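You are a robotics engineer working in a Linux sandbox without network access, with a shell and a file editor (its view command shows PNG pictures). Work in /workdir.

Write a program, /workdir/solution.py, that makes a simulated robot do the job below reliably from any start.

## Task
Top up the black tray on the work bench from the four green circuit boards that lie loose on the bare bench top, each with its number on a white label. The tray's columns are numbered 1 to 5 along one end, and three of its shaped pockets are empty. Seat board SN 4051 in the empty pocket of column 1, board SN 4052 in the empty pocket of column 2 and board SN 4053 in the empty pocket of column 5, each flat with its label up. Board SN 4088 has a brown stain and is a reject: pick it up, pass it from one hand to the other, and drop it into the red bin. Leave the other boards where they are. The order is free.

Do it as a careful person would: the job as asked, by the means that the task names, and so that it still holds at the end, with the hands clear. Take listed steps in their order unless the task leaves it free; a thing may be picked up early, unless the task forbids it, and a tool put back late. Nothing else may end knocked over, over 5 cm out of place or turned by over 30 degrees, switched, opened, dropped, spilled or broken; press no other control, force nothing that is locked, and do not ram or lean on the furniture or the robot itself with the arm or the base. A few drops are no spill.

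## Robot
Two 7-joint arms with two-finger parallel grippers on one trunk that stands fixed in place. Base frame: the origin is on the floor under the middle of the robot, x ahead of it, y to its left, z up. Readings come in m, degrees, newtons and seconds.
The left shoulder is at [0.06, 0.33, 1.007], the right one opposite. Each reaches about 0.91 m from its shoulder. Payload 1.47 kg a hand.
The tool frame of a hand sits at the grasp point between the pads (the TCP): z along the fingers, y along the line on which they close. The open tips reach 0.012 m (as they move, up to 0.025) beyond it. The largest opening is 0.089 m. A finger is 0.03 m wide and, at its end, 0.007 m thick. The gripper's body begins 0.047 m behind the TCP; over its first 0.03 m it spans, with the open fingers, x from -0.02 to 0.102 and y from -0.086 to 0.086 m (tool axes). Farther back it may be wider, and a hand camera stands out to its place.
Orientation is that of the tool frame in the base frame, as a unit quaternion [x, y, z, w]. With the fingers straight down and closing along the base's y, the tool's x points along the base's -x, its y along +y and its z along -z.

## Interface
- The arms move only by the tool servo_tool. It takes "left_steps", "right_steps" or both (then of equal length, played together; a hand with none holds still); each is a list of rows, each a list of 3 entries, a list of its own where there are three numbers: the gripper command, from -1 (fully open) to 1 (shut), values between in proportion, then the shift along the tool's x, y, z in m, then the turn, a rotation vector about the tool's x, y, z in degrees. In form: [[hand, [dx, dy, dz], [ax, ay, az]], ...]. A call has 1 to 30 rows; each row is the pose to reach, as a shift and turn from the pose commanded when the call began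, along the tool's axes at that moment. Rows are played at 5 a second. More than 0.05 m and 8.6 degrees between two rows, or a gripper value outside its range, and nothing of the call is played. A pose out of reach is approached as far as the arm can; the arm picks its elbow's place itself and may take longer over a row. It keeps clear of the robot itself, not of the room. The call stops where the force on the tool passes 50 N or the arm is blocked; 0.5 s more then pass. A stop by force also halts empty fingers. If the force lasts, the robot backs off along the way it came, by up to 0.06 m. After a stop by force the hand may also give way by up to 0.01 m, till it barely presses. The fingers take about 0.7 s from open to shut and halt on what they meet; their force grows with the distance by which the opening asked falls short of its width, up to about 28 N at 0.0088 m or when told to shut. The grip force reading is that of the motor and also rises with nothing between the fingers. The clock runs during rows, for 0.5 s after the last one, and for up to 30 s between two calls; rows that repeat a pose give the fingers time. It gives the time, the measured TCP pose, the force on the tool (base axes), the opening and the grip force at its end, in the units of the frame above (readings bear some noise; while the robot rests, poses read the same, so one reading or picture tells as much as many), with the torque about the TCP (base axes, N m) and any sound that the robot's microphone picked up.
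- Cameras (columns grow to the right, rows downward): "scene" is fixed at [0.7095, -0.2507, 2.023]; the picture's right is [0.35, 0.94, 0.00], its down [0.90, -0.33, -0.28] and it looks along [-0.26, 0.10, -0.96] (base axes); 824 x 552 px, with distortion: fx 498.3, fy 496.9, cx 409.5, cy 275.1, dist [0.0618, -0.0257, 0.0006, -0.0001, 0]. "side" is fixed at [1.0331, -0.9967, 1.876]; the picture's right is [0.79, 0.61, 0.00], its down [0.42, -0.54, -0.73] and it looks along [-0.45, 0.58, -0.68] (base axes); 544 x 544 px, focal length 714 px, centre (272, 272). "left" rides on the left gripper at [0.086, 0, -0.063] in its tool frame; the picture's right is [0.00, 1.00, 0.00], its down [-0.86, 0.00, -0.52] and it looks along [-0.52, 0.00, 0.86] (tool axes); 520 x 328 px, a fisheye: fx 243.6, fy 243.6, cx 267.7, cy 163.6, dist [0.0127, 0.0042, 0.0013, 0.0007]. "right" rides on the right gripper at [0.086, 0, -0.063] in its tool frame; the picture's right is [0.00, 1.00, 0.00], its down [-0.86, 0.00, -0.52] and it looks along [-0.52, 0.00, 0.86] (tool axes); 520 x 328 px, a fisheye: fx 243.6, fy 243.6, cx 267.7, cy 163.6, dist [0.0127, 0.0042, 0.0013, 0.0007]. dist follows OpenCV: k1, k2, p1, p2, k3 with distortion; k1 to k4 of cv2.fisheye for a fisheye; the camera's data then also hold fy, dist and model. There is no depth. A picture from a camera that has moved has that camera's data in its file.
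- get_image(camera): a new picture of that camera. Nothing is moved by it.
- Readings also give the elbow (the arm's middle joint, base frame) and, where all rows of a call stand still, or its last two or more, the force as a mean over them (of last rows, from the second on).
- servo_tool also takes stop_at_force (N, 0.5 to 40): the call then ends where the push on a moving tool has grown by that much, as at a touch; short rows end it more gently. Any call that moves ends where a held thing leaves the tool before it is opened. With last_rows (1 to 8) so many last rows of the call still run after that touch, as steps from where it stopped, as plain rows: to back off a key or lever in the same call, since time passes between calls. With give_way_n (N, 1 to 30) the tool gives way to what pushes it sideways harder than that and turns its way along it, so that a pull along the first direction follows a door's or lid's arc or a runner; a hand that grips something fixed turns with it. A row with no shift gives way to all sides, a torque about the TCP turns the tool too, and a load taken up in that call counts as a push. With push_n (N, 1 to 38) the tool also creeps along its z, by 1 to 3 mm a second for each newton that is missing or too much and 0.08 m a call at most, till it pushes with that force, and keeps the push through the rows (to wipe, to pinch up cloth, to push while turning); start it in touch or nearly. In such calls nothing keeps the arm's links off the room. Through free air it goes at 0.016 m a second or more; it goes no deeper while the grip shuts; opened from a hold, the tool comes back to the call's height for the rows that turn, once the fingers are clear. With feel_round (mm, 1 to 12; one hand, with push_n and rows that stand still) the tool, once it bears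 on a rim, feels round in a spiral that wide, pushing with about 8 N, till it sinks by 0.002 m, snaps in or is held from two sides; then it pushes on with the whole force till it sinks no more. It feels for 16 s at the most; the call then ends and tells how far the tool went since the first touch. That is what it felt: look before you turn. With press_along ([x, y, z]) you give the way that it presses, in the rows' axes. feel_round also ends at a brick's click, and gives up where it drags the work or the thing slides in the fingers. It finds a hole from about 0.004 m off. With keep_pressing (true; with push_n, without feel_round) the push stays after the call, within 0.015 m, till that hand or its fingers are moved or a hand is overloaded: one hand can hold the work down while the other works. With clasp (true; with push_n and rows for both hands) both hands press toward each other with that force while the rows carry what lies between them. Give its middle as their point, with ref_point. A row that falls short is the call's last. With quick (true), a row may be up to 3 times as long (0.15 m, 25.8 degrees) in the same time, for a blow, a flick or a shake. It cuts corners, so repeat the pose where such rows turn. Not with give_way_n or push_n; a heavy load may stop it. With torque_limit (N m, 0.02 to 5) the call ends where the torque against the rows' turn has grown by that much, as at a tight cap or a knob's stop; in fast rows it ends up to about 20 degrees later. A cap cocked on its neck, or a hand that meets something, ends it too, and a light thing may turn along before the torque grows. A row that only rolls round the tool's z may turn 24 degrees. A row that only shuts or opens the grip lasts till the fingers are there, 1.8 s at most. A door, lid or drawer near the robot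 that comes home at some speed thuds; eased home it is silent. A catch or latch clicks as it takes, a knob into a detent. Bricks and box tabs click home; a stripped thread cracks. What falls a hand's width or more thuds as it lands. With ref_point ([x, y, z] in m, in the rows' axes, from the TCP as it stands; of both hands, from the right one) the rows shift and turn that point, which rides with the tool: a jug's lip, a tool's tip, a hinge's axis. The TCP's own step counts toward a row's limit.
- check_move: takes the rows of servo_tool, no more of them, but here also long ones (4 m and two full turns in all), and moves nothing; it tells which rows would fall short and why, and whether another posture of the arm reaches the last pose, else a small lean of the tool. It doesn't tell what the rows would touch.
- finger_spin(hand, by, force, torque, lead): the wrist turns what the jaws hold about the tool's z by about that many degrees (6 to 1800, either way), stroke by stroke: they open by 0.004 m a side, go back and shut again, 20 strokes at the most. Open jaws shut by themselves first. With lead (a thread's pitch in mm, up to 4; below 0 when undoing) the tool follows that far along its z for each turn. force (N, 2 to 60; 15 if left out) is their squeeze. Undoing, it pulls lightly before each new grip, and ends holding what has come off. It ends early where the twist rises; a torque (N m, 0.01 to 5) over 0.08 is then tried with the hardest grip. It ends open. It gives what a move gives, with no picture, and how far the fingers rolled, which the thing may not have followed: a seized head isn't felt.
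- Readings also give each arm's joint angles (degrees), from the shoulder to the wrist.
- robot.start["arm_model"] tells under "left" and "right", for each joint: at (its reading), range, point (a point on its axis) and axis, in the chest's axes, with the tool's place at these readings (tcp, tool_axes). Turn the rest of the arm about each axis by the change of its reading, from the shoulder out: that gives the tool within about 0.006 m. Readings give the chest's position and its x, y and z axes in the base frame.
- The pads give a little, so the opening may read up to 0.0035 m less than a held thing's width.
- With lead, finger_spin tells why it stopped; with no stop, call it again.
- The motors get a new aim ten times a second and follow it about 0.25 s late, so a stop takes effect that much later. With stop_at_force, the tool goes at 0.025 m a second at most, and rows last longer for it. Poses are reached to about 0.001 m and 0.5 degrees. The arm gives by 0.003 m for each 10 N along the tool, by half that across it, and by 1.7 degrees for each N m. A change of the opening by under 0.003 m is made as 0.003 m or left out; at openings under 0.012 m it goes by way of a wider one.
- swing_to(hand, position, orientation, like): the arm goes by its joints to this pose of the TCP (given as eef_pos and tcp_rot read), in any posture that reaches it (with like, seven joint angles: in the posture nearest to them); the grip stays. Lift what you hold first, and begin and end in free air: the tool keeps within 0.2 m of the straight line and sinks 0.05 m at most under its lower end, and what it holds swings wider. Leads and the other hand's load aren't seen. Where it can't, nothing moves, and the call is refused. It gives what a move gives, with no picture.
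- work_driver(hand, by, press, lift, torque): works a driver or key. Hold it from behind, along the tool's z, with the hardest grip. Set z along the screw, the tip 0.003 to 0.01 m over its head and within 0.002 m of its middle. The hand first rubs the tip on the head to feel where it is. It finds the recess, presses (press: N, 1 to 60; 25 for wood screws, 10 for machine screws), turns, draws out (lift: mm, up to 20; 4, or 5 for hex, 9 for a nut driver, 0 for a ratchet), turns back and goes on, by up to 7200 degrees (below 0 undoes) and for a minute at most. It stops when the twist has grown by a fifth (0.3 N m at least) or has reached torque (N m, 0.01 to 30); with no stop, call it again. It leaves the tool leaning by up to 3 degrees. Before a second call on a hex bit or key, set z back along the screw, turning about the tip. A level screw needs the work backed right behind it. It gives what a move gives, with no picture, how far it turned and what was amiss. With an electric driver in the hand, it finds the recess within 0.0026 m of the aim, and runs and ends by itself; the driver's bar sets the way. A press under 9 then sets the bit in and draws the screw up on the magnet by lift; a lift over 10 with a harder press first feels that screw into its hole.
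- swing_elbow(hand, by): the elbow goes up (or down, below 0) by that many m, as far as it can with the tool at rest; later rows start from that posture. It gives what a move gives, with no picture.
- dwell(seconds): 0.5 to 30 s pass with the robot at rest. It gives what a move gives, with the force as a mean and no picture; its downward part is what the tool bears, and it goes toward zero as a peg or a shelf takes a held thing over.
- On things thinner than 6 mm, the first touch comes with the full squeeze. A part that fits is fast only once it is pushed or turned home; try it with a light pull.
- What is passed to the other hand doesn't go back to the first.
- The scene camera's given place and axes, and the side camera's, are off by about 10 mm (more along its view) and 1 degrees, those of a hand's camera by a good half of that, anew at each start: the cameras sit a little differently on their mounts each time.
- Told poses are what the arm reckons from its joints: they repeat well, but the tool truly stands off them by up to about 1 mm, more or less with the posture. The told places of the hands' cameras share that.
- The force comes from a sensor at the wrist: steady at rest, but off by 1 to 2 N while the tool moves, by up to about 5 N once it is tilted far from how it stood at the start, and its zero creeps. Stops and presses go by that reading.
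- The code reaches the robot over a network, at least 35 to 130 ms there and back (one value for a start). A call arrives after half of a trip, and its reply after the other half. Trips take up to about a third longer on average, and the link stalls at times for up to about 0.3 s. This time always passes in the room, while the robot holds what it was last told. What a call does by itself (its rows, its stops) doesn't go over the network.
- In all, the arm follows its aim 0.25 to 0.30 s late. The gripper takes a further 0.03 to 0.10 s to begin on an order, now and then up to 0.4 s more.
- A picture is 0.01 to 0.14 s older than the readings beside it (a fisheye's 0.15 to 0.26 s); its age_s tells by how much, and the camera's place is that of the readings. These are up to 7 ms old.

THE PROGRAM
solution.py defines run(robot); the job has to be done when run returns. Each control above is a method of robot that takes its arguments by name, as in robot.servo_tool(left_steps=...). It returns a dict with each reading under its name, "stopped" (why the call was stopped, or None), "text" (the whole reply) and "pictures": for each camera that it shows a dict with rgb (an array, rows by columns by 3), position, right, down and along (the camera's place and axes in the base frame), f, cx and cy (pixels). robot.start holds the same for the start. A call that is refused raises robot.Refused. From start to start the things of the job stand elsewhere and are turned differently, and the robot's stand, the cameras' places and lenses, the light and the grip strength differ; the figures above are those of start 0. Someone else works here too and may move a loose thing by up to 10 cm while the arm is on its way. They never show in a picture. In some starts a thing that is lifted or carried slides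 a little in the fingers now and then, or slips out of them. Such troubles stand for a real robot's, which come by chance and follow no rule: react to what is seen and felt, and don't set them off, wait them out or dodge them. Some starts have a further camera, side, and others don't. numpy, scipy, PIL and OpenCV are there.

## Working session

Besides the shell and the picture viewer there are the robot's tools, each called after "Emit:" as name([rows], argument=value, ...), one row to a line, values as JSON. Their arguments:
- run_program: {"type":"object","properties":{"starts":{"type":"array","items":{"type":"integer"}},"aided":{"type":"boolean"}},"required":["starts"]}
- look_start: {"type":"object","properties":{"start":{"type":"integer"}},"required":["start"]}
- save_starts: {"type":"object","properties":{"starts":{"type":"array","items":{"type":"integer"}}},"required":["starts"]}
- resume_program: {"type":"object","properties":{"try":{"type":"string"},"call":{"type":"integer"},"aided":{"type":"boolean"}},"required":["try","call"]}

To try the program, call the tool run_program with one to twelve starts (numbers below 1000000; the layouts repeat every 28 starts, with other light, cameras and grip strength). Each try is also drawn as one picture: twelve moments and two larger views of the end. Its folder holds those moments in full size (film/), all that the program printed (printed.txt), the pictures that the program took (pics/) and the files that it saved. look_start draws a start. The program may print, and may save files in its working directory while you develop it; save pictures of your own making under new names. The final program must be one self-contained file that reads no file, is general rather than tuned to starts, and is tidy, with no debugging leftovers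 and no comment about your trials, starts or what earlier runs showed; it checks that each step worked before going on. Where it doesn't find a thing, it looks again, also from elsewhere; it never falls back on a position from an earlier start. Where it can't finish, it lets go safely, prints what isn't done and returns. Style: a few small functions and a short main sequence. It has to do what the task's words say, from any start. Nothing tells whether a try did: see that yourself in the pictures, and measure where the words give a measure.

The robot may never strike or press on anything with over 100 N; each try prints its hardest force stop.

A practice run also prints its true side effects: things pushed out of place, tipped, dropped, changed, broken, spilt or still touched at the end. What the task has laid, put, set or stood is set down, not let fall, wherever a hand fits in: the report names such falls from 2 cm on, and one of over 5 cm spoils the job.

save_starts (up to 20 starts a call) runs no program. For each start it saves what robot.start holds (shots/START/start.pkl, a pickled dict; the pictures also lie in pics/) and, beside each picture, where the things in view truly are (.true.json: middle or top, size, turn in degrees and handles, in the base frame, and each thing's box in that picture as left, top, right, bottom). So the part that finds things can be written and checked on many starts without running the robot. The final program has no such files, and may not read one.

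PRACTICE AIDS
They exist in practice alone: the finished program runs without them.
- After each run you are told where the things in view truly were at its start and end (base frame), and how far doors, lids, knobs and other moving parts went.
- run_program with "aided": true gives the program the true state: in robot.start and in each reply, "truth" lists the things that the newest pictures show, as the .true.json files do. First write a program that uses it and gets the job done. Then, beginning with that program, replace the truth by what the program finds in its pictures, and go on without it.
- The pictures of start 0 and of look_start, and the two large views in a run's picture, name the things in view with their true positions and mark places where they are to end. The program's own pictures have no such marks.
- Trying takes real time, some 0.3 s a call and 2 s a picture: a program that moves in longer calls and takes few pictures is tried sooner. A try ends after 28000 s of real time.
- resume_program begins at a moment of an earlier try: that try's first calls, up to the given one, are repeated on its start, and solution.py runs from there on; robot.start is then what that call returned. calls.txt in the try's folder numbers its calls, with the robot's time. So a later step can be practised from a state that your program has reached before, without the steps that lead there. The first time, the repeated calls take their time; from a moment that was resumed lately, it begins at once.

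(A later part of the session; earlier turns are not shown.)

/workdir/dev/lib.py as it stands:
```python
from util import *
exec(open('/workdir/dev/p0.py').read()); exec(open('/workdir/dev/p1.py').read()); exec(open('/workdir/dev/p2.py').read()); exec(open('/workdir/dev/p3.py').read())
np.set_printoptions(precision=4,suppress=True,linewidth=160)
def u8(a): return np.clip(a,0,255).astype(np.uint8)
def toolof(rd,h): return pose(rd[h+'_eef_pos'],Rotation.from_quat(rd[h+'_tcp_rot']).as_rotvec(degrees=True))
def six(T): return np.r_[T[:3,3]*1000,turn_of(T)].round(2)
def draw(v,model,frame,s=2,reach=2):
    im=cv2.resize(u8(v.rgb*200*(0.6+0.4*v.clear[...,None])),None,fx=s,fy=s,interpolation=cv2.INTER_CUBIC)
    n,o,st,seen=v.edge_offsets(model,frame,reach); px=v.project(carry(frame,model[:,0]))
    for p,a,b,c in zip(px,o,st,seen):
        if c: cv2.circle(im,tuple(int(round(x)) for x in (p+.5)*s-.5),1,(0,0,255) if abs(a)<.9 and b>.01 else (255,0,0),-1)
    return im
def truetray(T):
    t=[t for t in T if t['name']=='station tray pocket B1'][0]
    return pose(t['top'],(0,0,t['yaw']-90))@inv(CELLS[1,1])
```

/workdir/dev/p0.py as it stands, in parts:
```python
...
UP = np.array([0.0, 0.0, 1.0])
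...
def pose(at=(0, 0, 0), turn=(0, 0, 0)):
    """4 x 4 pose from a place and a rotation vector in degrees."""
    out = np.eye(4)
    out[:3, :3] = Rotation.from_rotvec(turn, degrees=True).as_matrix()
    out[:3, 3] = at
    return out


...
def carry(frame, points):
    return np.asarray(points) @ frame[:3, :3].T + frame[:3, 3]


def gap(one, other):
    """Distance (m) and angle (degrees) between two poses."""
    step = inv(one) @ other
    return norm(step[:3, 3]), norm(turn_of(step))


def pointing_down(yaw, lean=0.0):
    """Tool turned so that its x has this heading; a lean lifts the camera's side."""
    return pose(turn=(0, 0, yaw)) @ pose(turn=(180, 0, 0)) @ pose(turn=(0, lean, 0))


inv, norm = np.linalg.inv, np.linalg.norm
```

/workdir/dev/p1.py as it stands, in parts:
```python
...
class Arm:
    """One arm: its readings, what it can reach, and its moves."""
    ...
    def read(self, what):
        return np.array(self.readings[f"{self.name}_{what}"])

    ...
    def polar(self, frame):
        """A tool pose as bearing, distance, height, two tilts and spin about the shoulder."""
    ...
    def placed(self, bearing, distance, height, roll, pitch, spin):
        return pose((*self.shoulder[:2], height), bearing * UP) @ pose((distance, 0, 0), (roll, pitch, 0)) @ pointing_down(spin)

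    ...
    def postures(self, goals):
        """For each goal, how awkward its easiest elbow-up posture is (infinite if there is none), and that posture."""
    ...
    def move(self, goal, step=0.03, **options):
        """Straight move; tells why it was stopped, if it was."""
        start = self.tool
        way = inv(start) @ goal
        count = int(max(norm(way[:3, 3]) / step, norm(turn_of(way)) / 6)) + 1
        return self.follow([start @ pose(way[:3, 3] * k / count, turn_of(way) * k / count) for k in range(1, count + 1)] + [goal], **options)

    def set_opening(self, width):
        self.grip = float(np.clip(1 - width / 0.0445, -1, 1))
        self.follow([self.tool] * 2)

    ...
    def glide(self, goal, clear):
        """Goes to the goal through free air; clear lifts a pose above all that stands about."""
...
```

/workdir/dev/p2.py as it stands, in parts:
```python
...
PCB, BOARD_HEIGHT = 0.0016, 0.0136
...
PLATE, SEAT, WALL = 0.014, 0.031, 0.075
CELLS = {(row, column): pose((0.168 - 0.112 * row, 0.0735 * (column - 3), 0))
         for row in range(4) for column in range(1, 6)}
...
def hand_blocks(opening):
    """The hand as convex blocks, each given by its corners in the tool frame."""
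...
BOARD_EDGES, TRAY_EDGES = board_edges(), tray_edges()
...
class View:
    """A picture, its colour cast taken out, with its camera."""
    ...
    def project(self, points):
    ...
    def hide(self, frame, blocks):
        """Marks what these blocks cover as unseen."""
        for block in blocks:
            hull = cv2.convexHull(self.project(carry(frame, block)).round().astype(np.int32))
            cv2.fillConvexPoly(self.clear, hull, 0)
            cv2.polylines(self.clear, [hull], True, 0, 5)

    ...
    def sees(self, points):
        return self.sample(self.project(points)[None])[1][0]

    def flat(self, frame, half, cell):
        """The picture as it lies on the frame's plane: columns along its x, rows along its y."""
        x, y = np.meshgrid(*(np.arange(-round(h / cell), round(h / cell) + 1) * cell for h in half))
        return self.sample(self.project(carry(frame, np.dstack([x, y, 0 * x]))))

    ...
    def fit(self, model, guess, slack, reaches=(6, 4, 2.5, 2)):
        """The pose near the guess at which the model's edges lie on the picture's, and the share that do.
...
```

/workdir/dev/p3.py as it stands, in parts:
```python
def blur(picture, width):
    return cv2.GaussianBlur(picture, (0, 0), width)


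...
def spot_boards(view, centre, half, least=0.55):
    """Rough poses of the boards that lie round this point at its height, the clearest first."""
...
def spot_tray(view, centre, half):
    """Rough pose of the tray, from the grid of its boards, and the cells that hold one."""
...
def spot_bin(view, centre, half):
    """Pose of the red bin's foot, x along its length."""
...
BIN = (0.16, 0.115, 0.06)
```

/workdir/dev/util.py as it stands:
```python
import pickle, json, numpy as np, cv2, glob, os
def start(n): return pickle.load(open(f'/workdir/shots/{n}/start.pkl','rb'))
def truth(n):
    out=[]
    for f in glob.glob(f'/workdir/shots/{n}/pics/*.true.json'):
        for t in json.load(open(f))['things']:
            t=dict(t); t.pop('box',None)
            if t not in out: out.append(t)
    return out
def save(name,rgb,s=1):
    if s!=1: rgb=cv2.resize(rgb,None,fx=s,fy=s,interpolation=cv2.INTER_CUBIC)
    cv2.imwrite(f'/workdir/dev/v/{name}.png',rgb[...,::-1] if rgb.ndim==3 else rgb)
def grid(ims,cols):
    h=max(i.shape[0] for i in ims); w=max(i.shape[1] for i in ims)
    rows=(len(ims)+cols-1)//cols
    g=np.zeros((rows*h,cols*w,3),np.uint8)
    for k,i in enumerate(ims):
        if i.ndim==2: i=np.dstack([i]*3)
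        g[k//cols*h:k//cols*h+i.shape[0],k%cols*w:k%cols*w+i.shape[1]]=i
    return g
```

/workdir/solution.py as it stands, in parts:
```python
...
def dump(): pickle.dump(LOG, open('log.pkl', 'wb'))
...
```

```bash
cd /workdir/dev; cat > p4.py <<'E'

# ---------------------------------------------------------------- the bench

TRAY = (0.58, 0.42, 0.075)
TALL, HEADROOM = 0.085, 0.12


def hand_points(opening):
    blocks = hand_blocks(opening)
    one, other = np.triu_indices(8, 1)
    return np.concatenate([blocks] + [blocks[:, one] * k + blocks[:, other] * (1 - k) for k in (0.25, 0.5, 0.75)], 1).reshape(-1, 3)


def box_gap(points, frame, size, wall=np.inf):
    """How far the points keep from the walls of a box that stands on the frame's plane; below zero inside them."""
    local = carry(inv(frame), points)
    out = np.abs(local[..., :2]) - np.divide(size[:2], 2)
    beside = norm(out.clip(0), axis=-1) + out.max(-1).clip(max=0)
    return np.maximum.reduce([beside, -wall - beside, local[..., 2] - size[2]])


class Bench:
    """What stands on the bench, as last seen."""

    def __init__(self):
        self.tray = self.bin = self.view = None
        self.boards = []

    @property
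    def top(self):
        return self.tray[2, 3] - SEAT

    @property
    def tray_foot(self):
        return self.tray @ pose((0.006, 0, -SEAT))

    def clutter(self, at):
        """Round a point, each cell's distance from the things that show dark or sharp-edged in the scene picture."""
        cell, half = 0.004, 55
        frame = pose((*at[:2], self.top))
        colours, seen = self.view.flat(frame, [half * cell] * 2, cell / 2)
        red = np.log(blur(colours[..., 0], 1.2)[::2, ::2].clip(0.03))
        taken = (red < np.percentile(red[35:-35, 35:-35], 65) - 0.22) | (cv2.morphologyEx(red, cv2.MORPH_GRADIENT, np.ones((3, 3))) > 0.2)
        rows, columns = (np.indices(red.shape) - half) * cell
        ground = carry(frame, np.dstack([columns, rows, 0 * rows - 1]))
        known = [box_gap(ground, self.tray_foot, TRAY) < 0.03, box_gap(ground, self.bin, BIN) < 0.025]
        known += [box_gap(ground, board, BOARD) < 0.012 for board in self.boards]
        taken = cv2.morphologyEx(np.uint8(taken & seen[::2, ::2] & ~np.any(known, 0)), cv2.MORPH_CLOSE, np.ones((13, 13)))
        apart = cell * (cv2.distanceTransform(1 - taken, cv2.DIST_L2, 5) - cv2.distanceTransform(taken, cv2.DIST_L2, 5))
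        return lambda points: apart[tuple(np.moveaxis(((points - at)[..., 1::-1] / cell + half).round().astype(int).clip(0, 2 * half), -1, 0))]

    def clearance(self, tools, opening, at):
        """How far a hand in each of these poses keeps from all but the bench top and the board at that point."""
        points = np.array([carry(tool, hand_points(opening)) for tool in tools])
        gaps = [np.maximum(self.clutter(at)(points), points[..., 2] - self.top - TALL),
                box_gap(points, self.tray_foot, TRAY, 0.012), box_gap(points, self.bin, BIN, 0.004)]
        gaps += [box_gap(points, board, BOARD) for board in self.boards if norm(board[:2, 3] - at[:2]) > 0.04]
        return np.min(gaps, (0, 2))

    def clear(self, tool):
        """The pose, raised till the hand is above all that stands about."""
        lowest = carry(tool, hand_blocks(0.04))[..., 2].min()
        return pose(max(0, self.top + HEADROOM - lowest) * UP) @ tool


BOARD = (0.092, 0.058, BOARD_HEIGHT)


def aimed(at, distance, yaw, lean, off=12):
    """Tool pose whose camera has this point at that distance, a little above the middle of its picture."""
    turned, angle = pointing_down(yaw, lean), np.radians(31 - off)
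    return pose(at - turned[:3, :3] @ (np.array([0.086, 0, -0.063]) + distance * np.array([-np.sin(angle), 0, np.cos(angle)]))) @ turned
E
sed -i "s#exec(open('/workdir/dev/p3.py').read())#exec(open('/workdir/dev/p3.py').read()); exec(open('/workdir/dev/p4.py').read())#" lib.py
cat > x1.py <<'E'

import pickle
LOG = []
def shot(arm, tag, cam=None, **kw):
    r = arm.robot.get_image(camera=cam or arm.name)
    LOG.append((tag, cam or arm.name, r['pictures'][cam or arm.name], {**kw, **{k: v for k, v in arm.readings.items() if k not in ('pictures', 'truth', 'text', 'arm_model')}}, r.get('truth')))
    return View(r['pictures'][cam or arm.name])
def go(arm, T, bench):
    try:
        up = bench.clear(arm.tool)
        if gap(up, arm.tool)[0] > 0.003: arm.move(up)
        arm.glide(bench.clear(T), bench.clear)
        s = None
        if gap(arm.tool, T)[0] > 0.004: s = arm.move(T, step=0.005, stop_at_force=4)
        print(arm.name, arm.polar(T).round(2), s, 'q', arm.read('joint angles'), 'pred', arm.postures([T])[1][0].round(), 'elb', arm.read('elbow')[2], 't', arm.readings['time_s'])
        return True
    except (Trouble, arm.robot.Refused) as e:
        print('FAIL', e); return False
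def run(robot):
    np.set_printoptions(suppress=True, linewidth=200)
    rd = dict(robot.start); A = [Arm(robot, rd, 'left'), Arm(robot, rd, 'right')]
    bench = Bench(); v = View(robot.start['pictures']['scene'])
    bench.tray, full = spot_tray(v, np.array((0.55, 0, 0.9)), (0.6, 0.95))
    def park(a): go(a, a.placed(-a.sense * 70, 0.33, bench.top + 0.3, 0, 0, 0), bench)
    for a in A:
        park(a); shot(a, 'park')
    v = shot(A[0], 'scene', 'scene')
    t = [t for t in robot.start['truth'] if t['name'] == 'station tray pocket B1'][0]
    TF = pose(t['top'], (0, 0, t['yaw'] - 90)) @ inv(CELLS[1, 1])
    v.camera = TF @ inv(bench.tray) @ v.camera; bench.tray = TF; bench.view = v
    C = np.array((0.55, 0, bench.top))
    bench.bin = spot_bin(v, C, (0.6, 0.95))
    bench.boards = [b for b in spot_boards(v, C, (0.6, 0.95)) if box_gap(b[:3, 3], bench.tray_foot, TRAY) > 0][:4]
    for a in A:
        at = carry(TF, (0.12, 0.07 * a.sense, 0.014)); b0 = a.polar(pose(at))[0]
        for spin, lean, d in ((0, 20, 0.27), (100, 0, 0.2), (-100, 25, 0.2), (-140, -10, 0.19)):
            T = aimed(at, d, b0 + spin, lean)
            if np.isfinite(a.postures([T])[0][0]) and go(a, T, bench): shot(a, 'tray')
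        for b in bench.boards:
            at = carry(b, (0.015, 0, 0.002))
            G = [(d, aimed(at, d, yaw, lean)) for d in (0.115, 0.13, 0.15, 0.18) for yaw in range(0, 360, 20) for lean in (-10, 0, 15, 30, 45)]
            G = [(d, g) for d, g in G if carry(g, hand_blocks(0.089))[..., 2].min() > bench.top + 0.028]
            gs = [g for d, g in G]
            cost = [x.postures([bench.clear(g) for g in gs])[0] + np.array([d for d, g in G]) * 20 + np.square((0.025 - bench.clearance(gs, 0.089, at)).clip(0) / 0.008) + [0.002 * abs(x.polar(g)[5]) + 1.5 * x.polar(g)[1] for g in gs] for x in A]
            if np.argmin([c.min() for c in cost]) != A.index(a): continue
            k = cost[A.index(a)].argmin(); print('look', G[k][0], cost[A.index(a)].min())
            if go(a, gs[k], bench):
                shot(a, 'label', board=b); a.set_opening(0.05); shot(a, 'label', board=b); a.set_opening(0.089)
        park(a)
    if abs(TF[0, 3] - 0.666) < 0.003 and abs(TF[1, 3] + 0.152) < 0.003:
        L, R = A
        go(L, pose((0.45, 0.0, 1.1)) @ pointing_down(90), bench)
        for lean, y in ((75, -0.1),):
            go(R, pose((0.45, -0.17, 1.15)) @ pointing_down(90, 110), bench)
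            for w in (0.089, 0.05, 0.03, 0.0):
                L.set_opening(w); shot(R, 'other')
            go(L, pose((0.45, 0.0, 1.1)) @ pointing_down(0), bench); shot(R, 'other'); L.set_opening(0.05); shot(R, 'other')
    pickle.dump(LOG, open('log.pkl', 'wb'))
E
cat p0.py p1.py p2.py p3.py p4.py x1.py > ../solution.py; python -c "import ast;ast.parse(open('../solution.py').read())"
```

```text
(no output)
```

Emit:
run_program(starts=[0], aided=true)

```text
start 0: the program ran to its end; ended at 142 s after 97 calls; force stops 0; side effects: none; picture: runs/006_start0/film.png
truly, at the start (base frame, m): circuit board middle [0.469, 0.354, 0.887], turned 158.0 degrees; rework bin middle [0.46, -0.452, 0.91], turned 180.0 degrees; circuit board middle [0.533, 0.225, 0.887], turned -175.0 degrees; station tray pocket B1 top [0.61, -0.005, 0.911], turned -90.0 degrees; circuit board middle [0.43, 0.122, 0.887], turned 83.0 degrees; station tray pocket B2 top [0.61, -0.079, 0.911], turned -90.0 degrees; circuit board middle [0.742, -0.493, 0.887], turned -159.0 degrees; station tray pocket A5 top [0.498, -0.299, 0.911], turned -90.0 degrees; circuit board middle [0.498, -0.152, 0.918], turned -91.0 degrees; circuit board middle [0.498, -0.225, 0.918], turned -90.0 degrees; circuit board middle [0.498, -0.078, 0.918], turned -91.0 degrees; circuit board middle [0.498, -0.005, 0.918], turned -90.0 degrees; circuit board middle [0.61, -0.153, 0.918], turned -90.0 degrees; circuit board middle [0.61, -0.225, 0.918], turned -90.0 degrees; circuit board middle [0.61, -0.299, 0.918], turned -89.0 degrees; station tray middle [0.66, -0.152, 0.917], turned -90.0 degrees
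truly, at the end (base frame, m): circuit board middle [0.469, 0.354, 0.887], turned 158.0 degrees; rework bin middle [0.46, -0.452, 0.91], turned 180.0 degrees; circuit board middle [0.533, 0.225, 0.887], turned -175.0 degrees; station tray pocket B1 top [0.61, -0.005, 0.911], turned -90.0 degrees; circuit board middle [0.43, 0.122, 0.887], turned 83.0 degrees; station tray pocket B2 top [0.61, -0.079, 0.911], turned -90.0 degrees; circuit board middle [0.742, -0.493, 0.887], turned -159.0 degrees; station tray pocket A5 top [0.498, -0.299, 0.911], turned -90.0 degrees; circuit board middle [0.498, -0.005, 0.918], turned -90.0 degrees; circuit board middle [0.498, -0.078, 0.918], turned -91.0 degrees; circuit board middle [0.498, -0.152, 0.918], turned -91.0 degrees; circuit board middle [0.498, -0.225, 0.918], turned -90.0 degrees; circuit board middle [0.61, -0.153, 0.918], turned -90.0 degrees; circuit board middle [0.61, -0.225, 0.918], turned -90.0 degrees; circuit board middle [0.61, -0.299, 0.918], turned -89.0 degrees; station tray middle [0.66, -0.152, 0.917], turned -90.0 degrees
truly, parts that move: tester power switch turns from 0 (shut) to 90 (open) degrees: 0 at the start, 0 to 0 on the way, 0 at the end; black far button slides from 0 (shut) to 4 (open) mm: -0 at the start, -0 to -0 on the way, -0 at the end; white near button slides from 0 (shut) to 4 (open) mm: -0 at the start, -0 to -0 on the way, -0 at the end; red stop button slides from 0 (shut) to 7 (open) mm: 0 at the start, 0 to 0 on the way, 0 at the end; green start button slides from 0 (shut) to 4 (open) mm: -0 at the start, -0 to -0 on the way, -0 at the end; drive switch turns from 0 (shut) to 90 (open) degrees: 0 at the start, 0 to 0 on the way, 0 at the end; clamp switch turns from 0 (shut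) to 90 (open) degrees: 0 at the start, 0 to 0 on the way, 0 at the end
6.4  -0.7  69.8 -10. ] pred [ 11.   4.  -0. 116.  -2.  70.  -9.] elb 1.2959 t 40.1
look 0.13 3.2660506272769405
left [-24.99   0.4    0.94  -0.     0.   -35.01] None q [ 36.2 -12.5 -10.7 134.2  -2.8  58.  -32.6] pred [ 25. -12.  -0. 134.  -0.  58. -35.] elb 1.304 t 52.2
look 0.115 2.8654174261691647
left [ 6.9   0.37  0.93 -0.    0.   -6.9 ] None q [ 16.  -18.2 -21.9 141.   -7.9  56.2  -0.2] pred [ -7. -17.  -0. 141.  -0.  56.  -7.] elb 1.301 t 65.6
left [70.    0.33  1.18 -0.   -0.   -0.  ] None q [-13.7 -32.8 -35.1 103.8 -18.6 103.4  21. ] pred [-70. -24.  -0. 105.  -0.  99.   0.] elb 1.2771 t 73.5
right [ 12.51   0.43   1.11  -0.   -20.    -0.  ] None q [-28.1 -29.7  31.5 123.7  21.   63.6 -16.6] pred [ 13. -24.   0. 124.   0.  60.  -0.] elb 1.284 t 77.8
right [ 10.17   0.5    1.05   0.    -0.   102.35] None q [ -18.4    5.1   30.    97.9   -2.6   77.8 -100.2] pred [  10.    4.    0.   98.    0.   78. -102.] elb 1.2949 t 82.0
CHECK right hand would fall short: row 10, 11 (row 10: joint 7 at its end (1 is at the shoulder); short by 0.002 m and 42.0 degrees; another posture of the arm reaches the last pose)
CHECK right hand would fall short: row 10, 11, 12, 13, 29, 30 (row 10: joint 7 at its end (1 is at the shoulder); short by 0.001 m and 55.0 degrees; another posture of the arm reaches the last pose)
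SWING
right [  20.44    0.52    1.03  -23.79    7.7  -107.93] None q [ 33.6  16.   -3.5  87.5 -21.1  88.9 120.5] pred [ 34.  16.  -4.  87. -21.  89. 120.] elb 1.274 t 90.1
right [  12.77    0.5     1.04    6.39   -7.69 -140.26] None q [ 21.6  -1.8 -11.7 108.4   7.4  66.4 134.6] pred [  9.  -2.   0. 109.   7.  66. 135.] elb 1.3011 t 92.9
look 0.115 3.2939860271637147
right [-13.3    0.64   0.93  -0.    -0.    13.3 ] None q [ -8.3  37.2  -7.7  71.4   5.1  71.6 -15.9] pred [-13.  37.   0.  71.  -0.  72. -13.] elb 1.209 t 104.8
right [-70.     0.33   1.18  -0.     0.     0.  ] None q [-31.5 -28.2 -25.1 104.5 -12.  101.5  14. ] pred [-70. -24.   0. 105.   0.  99.  -0.] elb 1.288 t 116.4
left [-40.25   0.51   1.1    0.    -0.   130.25] None q [ 24.7   7.4  17.5  86.7  -2.7  86.4 132.2] pred [ 40.   7.  -0.  87.   0.  86. 130.] elb 1.2909 t 124.3
right [ 22.28   0.42   1.15 101.78 -41.71  67.72] None q [  82.   -53.6  -80.5  137.8   66.7   65.5 -124.7] pred [ -18.   -1.    3.  136.   94.  114. -131.] elb 1.1881 t 131.4
left [-40.25   0.51   1.1   -0.    -0.    40.25] None q [20.3  7.4 21.8 86.8 -2.6 86.2 42.1] pred [40.  7. -0. 87.  0. 86. 40.] elb 1.2908 t 140.5
```

```bash
cd /workdir; head -12 runs/006_start0/printed.txt; cd dev; cat > t_v.py <<'E'
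from lib import *
import sys
L=pickle.load(open(f'/workdir/runs/{sys.argv[1]}/log.pkl','rb'))
save('g',grid([l[2]['rgb'] for l in L if l[0] in sys.argv[2:]],3))
E
python t_v.py 006_start0 other label park
```

```text
CHECK left hand would fall short: row 10, 11, 12, 13, 14 (row 10: the arm would meet the robot's body; short by 0.021 m and 146.0 degrees; another posture of the arm reaches the last pose)
FAIL the rows must be a list of 1 to 30 entries
CHECK right hand would fall short: row 10, 11, 12, 13, 14 (row 10: the arm would meet the robot's body; short by 0.018 m and 142.0 degrees; another posture of the arm reaches the last pose)
CHECK right hand would fall short: row 3, 4, 5, 6 (row 3: the arm would meet the robot's body; short by 0.016 m and 3.0 degrees; another posture of the arm reaches the last pose)
SWING
right [-70.     0.33   1.18  -0.     0.     0.  ] None q [-66.4 -24.   -2.5 104.5  -1.   99.5   1.3] pred [-70. -24.   0. 104.   0. 100.  -0.] elb 1.2961 t 7.6
left [-40.3    0.57   1.11  -0.   -20.    -0.  ] None q [35.4  2.4  4.9 98.1 -0.1 59.1  0.2] pred [40.  3. -0. 97. -0. 60.  0.] elb 1.2981 t 14.7
left [-42.13   0.64   1.05   0.    -0.   101.84] None q [ 44.1  40.2  -3.9  45.8   2.2  94.1 100.9] pred [ 42.  40.  -0.  46.   0.  94. 102.] elb 1.1969 t 19.0
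CHECK left hand would fall short: row 10, 11, 12, 13 (row 10: joint 7 at its end (1 is at the shoulder); short by 0.001 m and 67.0 degrees; another posture of the arm reaches the last pose)
CHECK left hand would fall short: row 6, 7 (row 6: joint 7 at its end (1 is at the shoulder); short by 0.001 m and 6.0 degrees; another posture of the arm reaches the last pose)
SWING
left [ -40.09    0.64    1.04    6.4    -7.68 -140.2 ] None q [  38.    27.7    6.8   69.5  -10.4   75.8 -134.5] pred [  43.   28.   -1.   69.   -6.   76. -137.] elb 1.2421 t 27.3
```

View /workdir/dev/v/g.png

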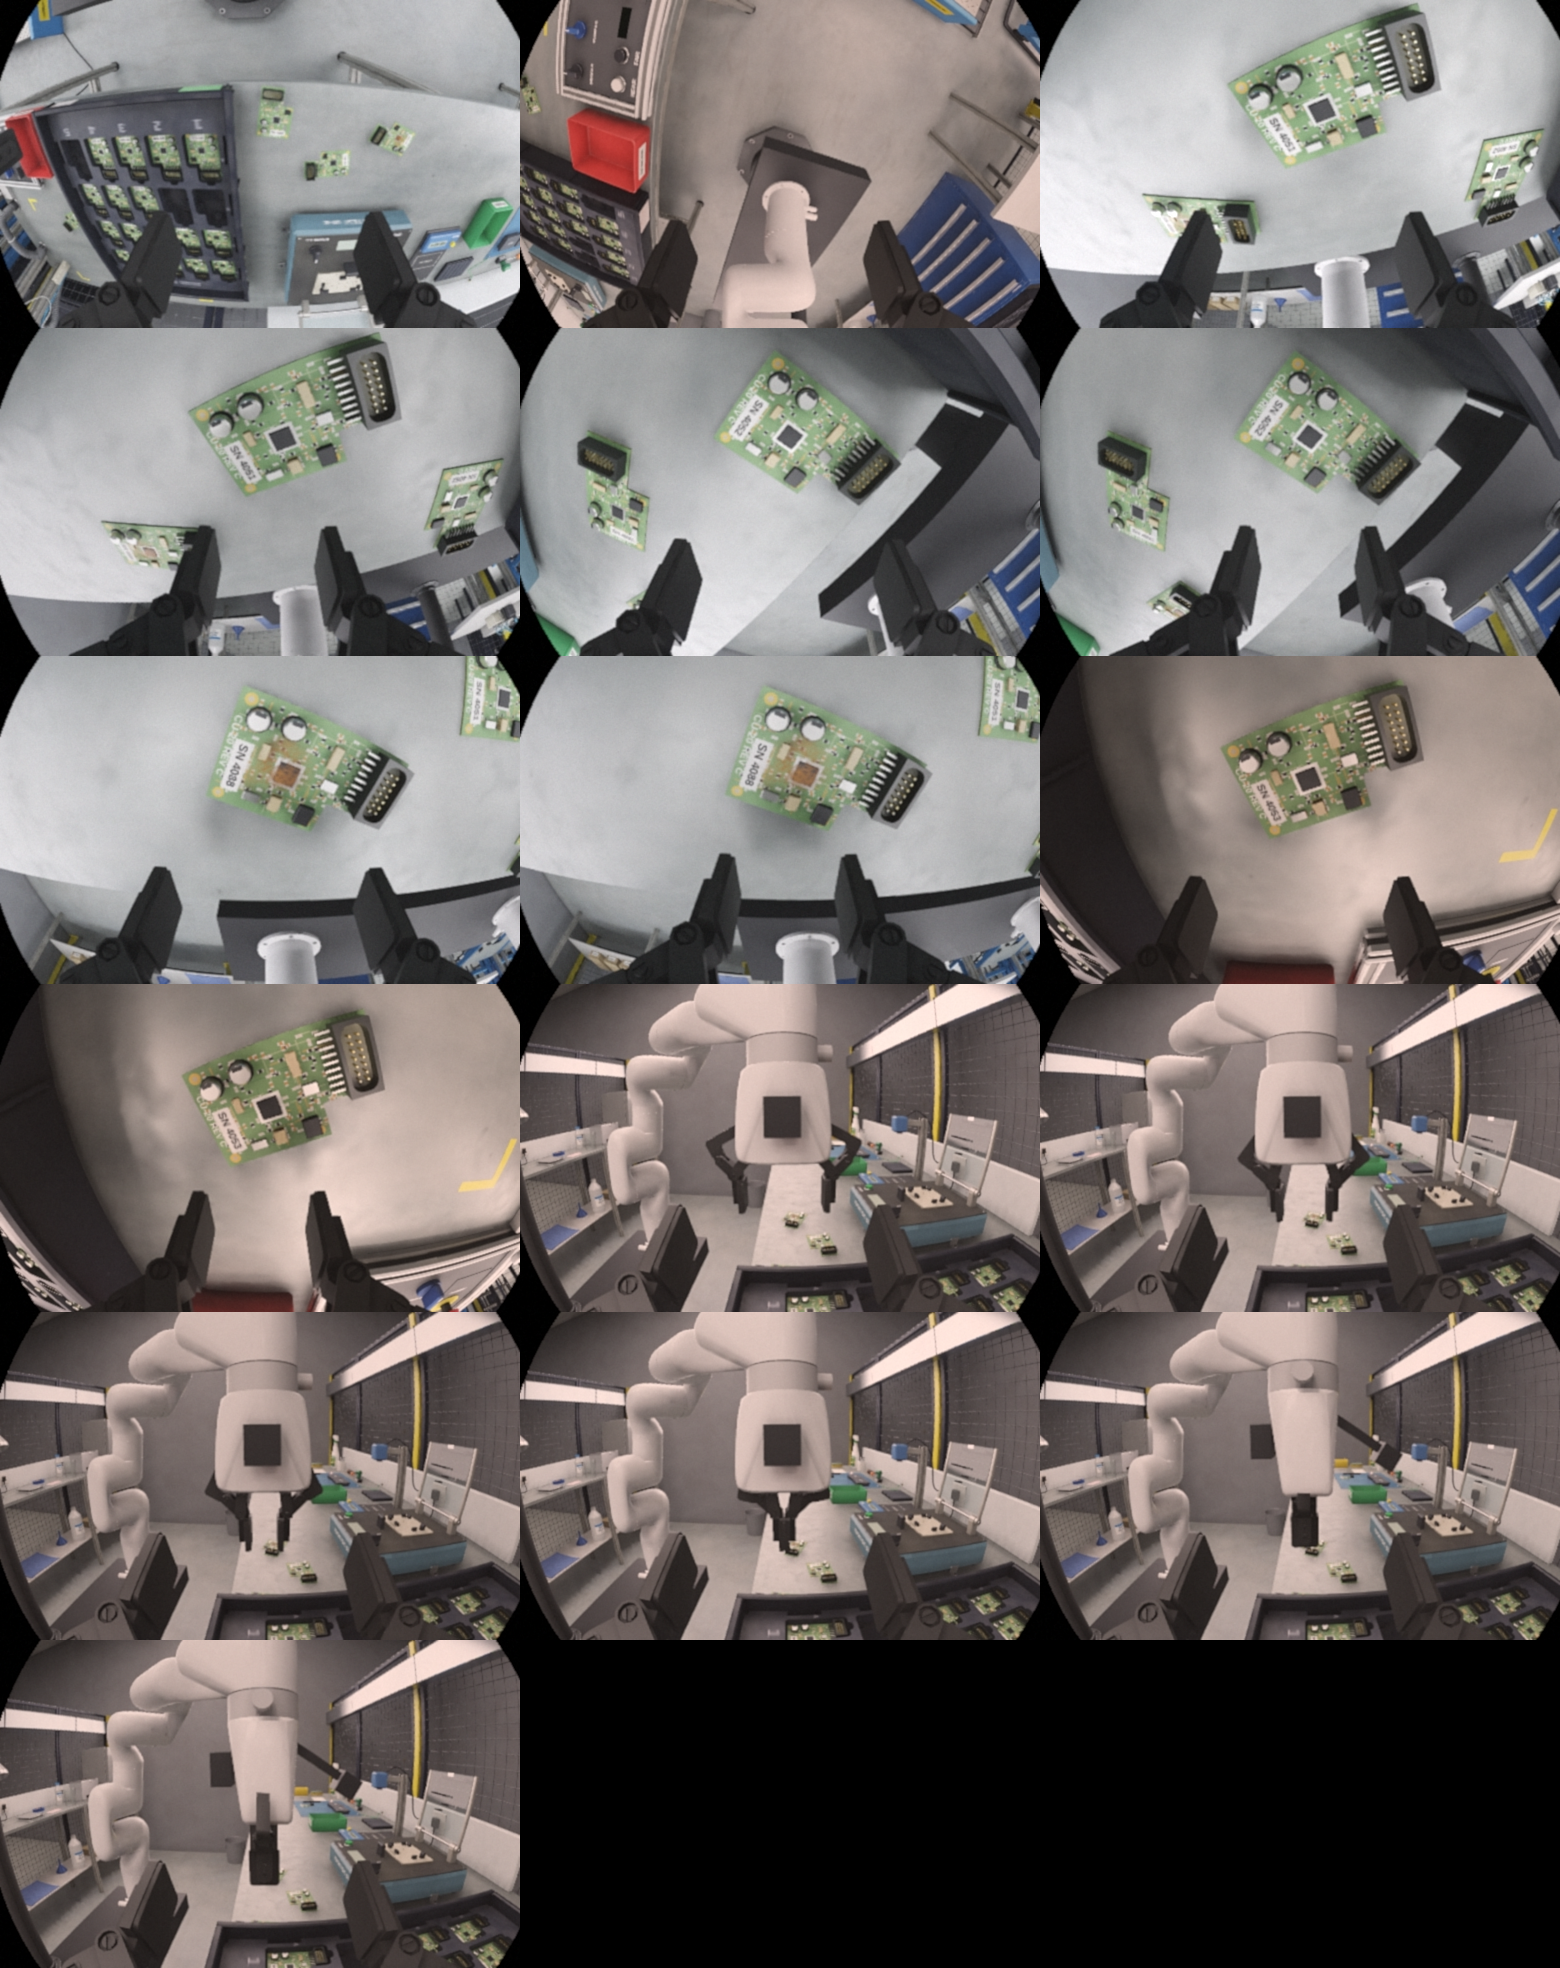

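```bash
cd /workdir/dev; cat > he.py <<'E'
from lib import *
from scipy.optimize import least_squares
def handeye(L,h,verbose=True):
    obs=[]
    for tag,cam,pic,rd,tr in L:
        if tag!='tray' or cam!=h: continue
        v=View(pic); T=toolof(rd,h); v.hide(T,hand_blocks(rd[h+'_opening'])[:4])
        TF=truetray(tr) if any('B1' in t['name'] and 'pocket' in t['name'] for t in tr) else TF0(L)
        try: g,full=spot_tray(v,TF[:3,3],(0.35,0.3))
        except Trouble: g=TF; full=[]
        F,sh=v.fit(TRAY_EDGES,g,[8,8,8,1,1,2],(8,6,4,2.5,2))
        if verbose: print(h,len(full),'spot',six(inv(F)@g),'fit',six(inv(TF)@F),round(sh,2))
        if sh>0.35: obs.append((v,F))
    def res(p):
        M=pose(p[:3]/1e3,p[3:6]); X=TF@pose(p[6:9]/1e3,p[9:]); out=[]
        for v,F in obs:
            pts=TRAY_EDGES[:,0]; ok=v.sees(carry(F,pts)); a=v.project(carry(F,pts[ok]))
            b=v.project(carry(v.camera@inv(M)@inv(v.camera)@X,pts[ok])); out.append((a-b).ravel()/np.sqrt(ok.sum())*4)
        return np.concatenate(out+[p[6:]/[1,1,.5,.5,.5,.5]*.5])
    r=least_squares(res,np.zeros(12)); 
    if verbose: print(h,'mount',r.x[:6].round(2),'tray',r.x[6:].round(2),round(r.cost,2))
    return pose(r.x[:3]/1e3,r.x[3:6])
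def TF0(L):
    for l in L:
        if l[4] and any(t['name']=='station tray pocket B1' for t in l[4]): return truetray(l[4])
if __name__=='__main__':
    import sys
    for run in sys.argv[1:]:
        L=pickle.load(open(f'/workdir/runs/{run}/log.pkl','rb'))
        pickle.dump({h:handeye(L,h) for h in('left','right')},open(f'/workdir/runs/{run}/mount.pkl','wb'))
E
python he.py 006_start0
cat > t_hand.py <<'E'
from lib import *
L=pickle.load(open('/workdir/runs/006_start0/log.pkl','rb')); M=pickle.load(open('/workdir/runs/006_start0/mount.pkl','rb'))
ims=[]
for k,(tag,cam,pic,rd,tr) in enumerate([l for l in L if l[0]=='other']):
    v=View(pic,M['right']); T=toolof(rd,'left'); print(rd['left_opening'])
    if k<4: fl,_=v.flat(T@pose((-0.006,0,-0.08),(0,-90,0)),(0.12,0.11),0.0004); j=1
    else: fl,_=v.flat(T@pose((0,0.025 if k==5 else 0,-0.08),(0,-90,0))@pose(turn=(-90,0,0)),(0.12,0.11),0.0004); j=0
    im=u8(fl.clip(0)**0.6*220)
    for b in hand_blocks(rd['left_opening']):
        pts=np.int32(np.c_[(b[:,2]+0.08)/0.0004+300,b[:,j]/0.0004+275])
        cv2.polylines(im,[cv2.convexHull(pts)],True,(255,0,0),1)
    ims.append(im)
save('g',grid(ims,3))
E
python t_hand.py
```

```text
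left 9 spot [-2.06 -0.07 -0.81  0.21 -0.18  0.19] fit [ 0.02 -0.14 -1.66 -0.21  0.18 -0.44] 0.79
left 10 spot [-0.55  1.29  3.15  0.2  -0.09 -0.61] fit [ 1.56 -1.11 -2.19 -0.2   0.09 -0.39] 0.75
left 14 spot [ 0.06  0.32  4.31  0.43  0.06 -0.35] fit [ 0.27 -0.59 -2.83 -0.43 -0.05 -0.4 ] 0.69
left mount [ 0.64  1.24 -2.78 -0.09 -0.02 -0.23] tray [ 0.84 -1.25  0.65 -0.3  -0.02 -0.22] 1.21
right 7 spot [-1.78 -1.02 -0.58  0.24 -0.24  0.09] fit [ 5.2  -3.51 -2.72 -0.24  0.24 -0.02] 0.81
right 8 spot [-2.8   0.39  0.82  0.17 -0.07 -0.14] fit [  3.11 -65.37  -1.58  -0.17   0.07   0.11] 0.7
right 12 spot [-2.29 -0.29  0.91 -0.07 -0.27 -0.  ] fit [-5.15 69.86 -3.25  0.07  0.27  0.09] 0.7
right 15 spot [-0.38  0.93  3.74 -0.28 -0.1   0.23] fit [-7.88 -0.83 -0.59  0.28  0.1  -0.05] 0.72
right mount [ 11.97 150.79 -14.03  23.22   4.   -12.46] tray [ 16.39 -34.51  39.29  15.47   0.81  12.79] 19991.15
0.0888
0.0499
0.0299
0.0
0.0
0.0504
```

View /workdir/dev/v/g.png

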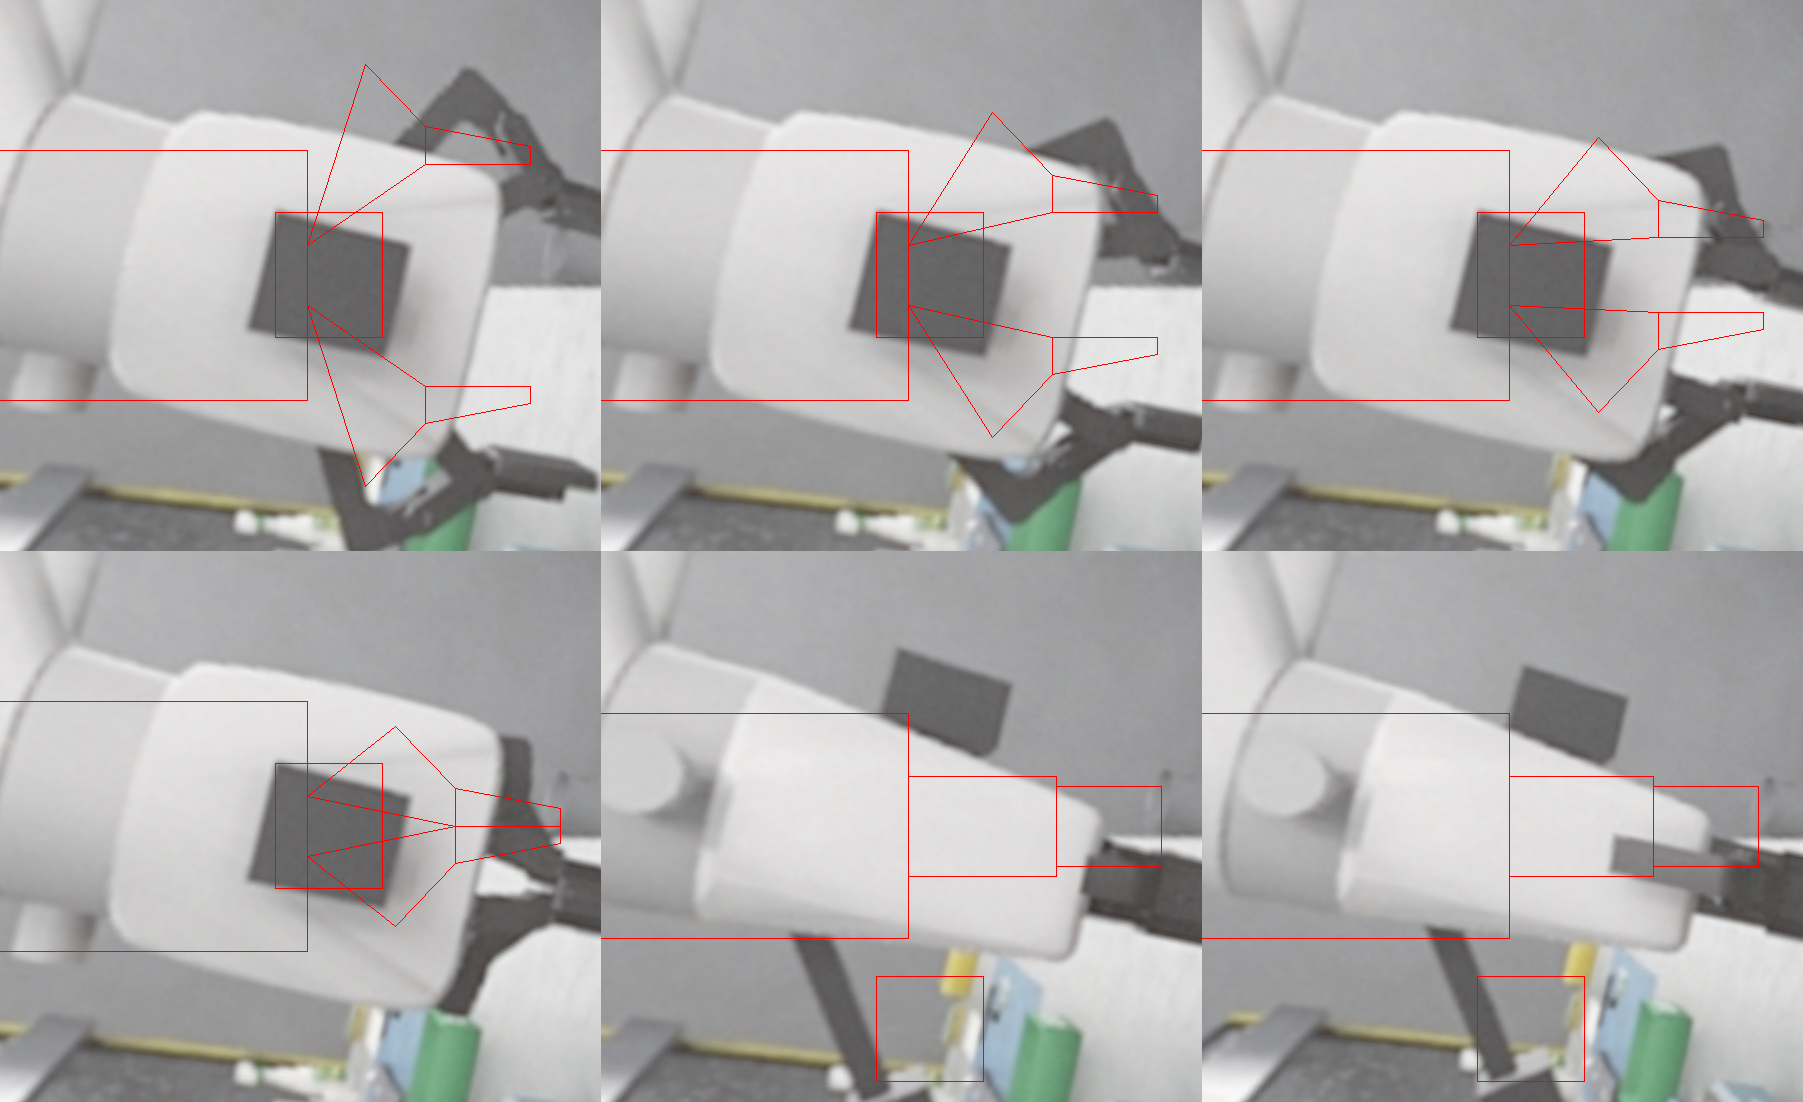

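```bash
cd /workdir/dev; cat >> p3.py <<'E'


def fit_tray(view, rough, filled):
    """The tray's pose in a close picture, and the share of its pockets' edges that agree."""
    cells = carry(rough, [CELLS[key][:3, 3] for key in filled])
    shifts = np.array([board[:3, 3] - cell for board in spot_boards(view, rough[:3, 3], (0.28, 0.28)) for cell in cells] + [0 * UP])
    support = (norm(shifts[:, None] - shifts, axis=2) < 0.012)
    shift = shifts[support[np.argmax(support.sum(1) - norm(shifts, axis=1) / 0.02)]].mean(0) * [1, 1, 0]
    return view.fit(TRAY_EDGES, pose(shift) @ rough, [8, 8, 15, 1, 1, 2], (10, 8, 6, 4, 2.5, 2))
E
python - <<'E'
s=open('he.py').read()
a=s.index("        try: g,full"); b=s.index("        if sh>0.35")
s=s[:a]+"""        F,sh=fit_tray(v,TF,[k for k in CELLS if k not in((0,5),(1,1),(1,2))])
        if verbose: print(h,'fit',six(inv(TF)@F),round(sh,2))
"""+s[b:]
open('he.py','w').write(s)
E
python he.py 006_start0; python t_hand.py
```

```text
left fit [ 0.02 -0.14 -1.65 -0.21  0.19 -0.44] 0.79
left fit [ 1.56 -1.11 -2.2  -0.2   0.09 -0.38] 0.75
left fit [ 0.26 -0.59 -2.84 -0.43 -0.06 -0.4 ] 0.69
left mount [ 0.64  1.24 -2.79 -0.09 -0.02 -0.23] tray [ 0.84 -1.25  0.65 -0.3  -0.02 -0.22] 1.22
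right fit [ 5.2  -3.51 -2.72 -0.24  0.24 -0.02] 0.81
right fit [ 2.92  8.08 -1.96 -0.12 -0.03  0.09] 0.71
right fit [-5.03 -3.64 -3.38  0.09  0.28  0.09] 0.71
right fit [-7.88 -0.84 -0.6   0.28  0.1  -0.05] 0.72
right mount [ 4.62 -4.14 -5.13 -0.16  0.17  0.06] tray [-0.02  0.71  0.88  0.02  0.07  0.03] 1.61
0.0888
0.0499
0.0299
0.0
0.0
0.0504
```

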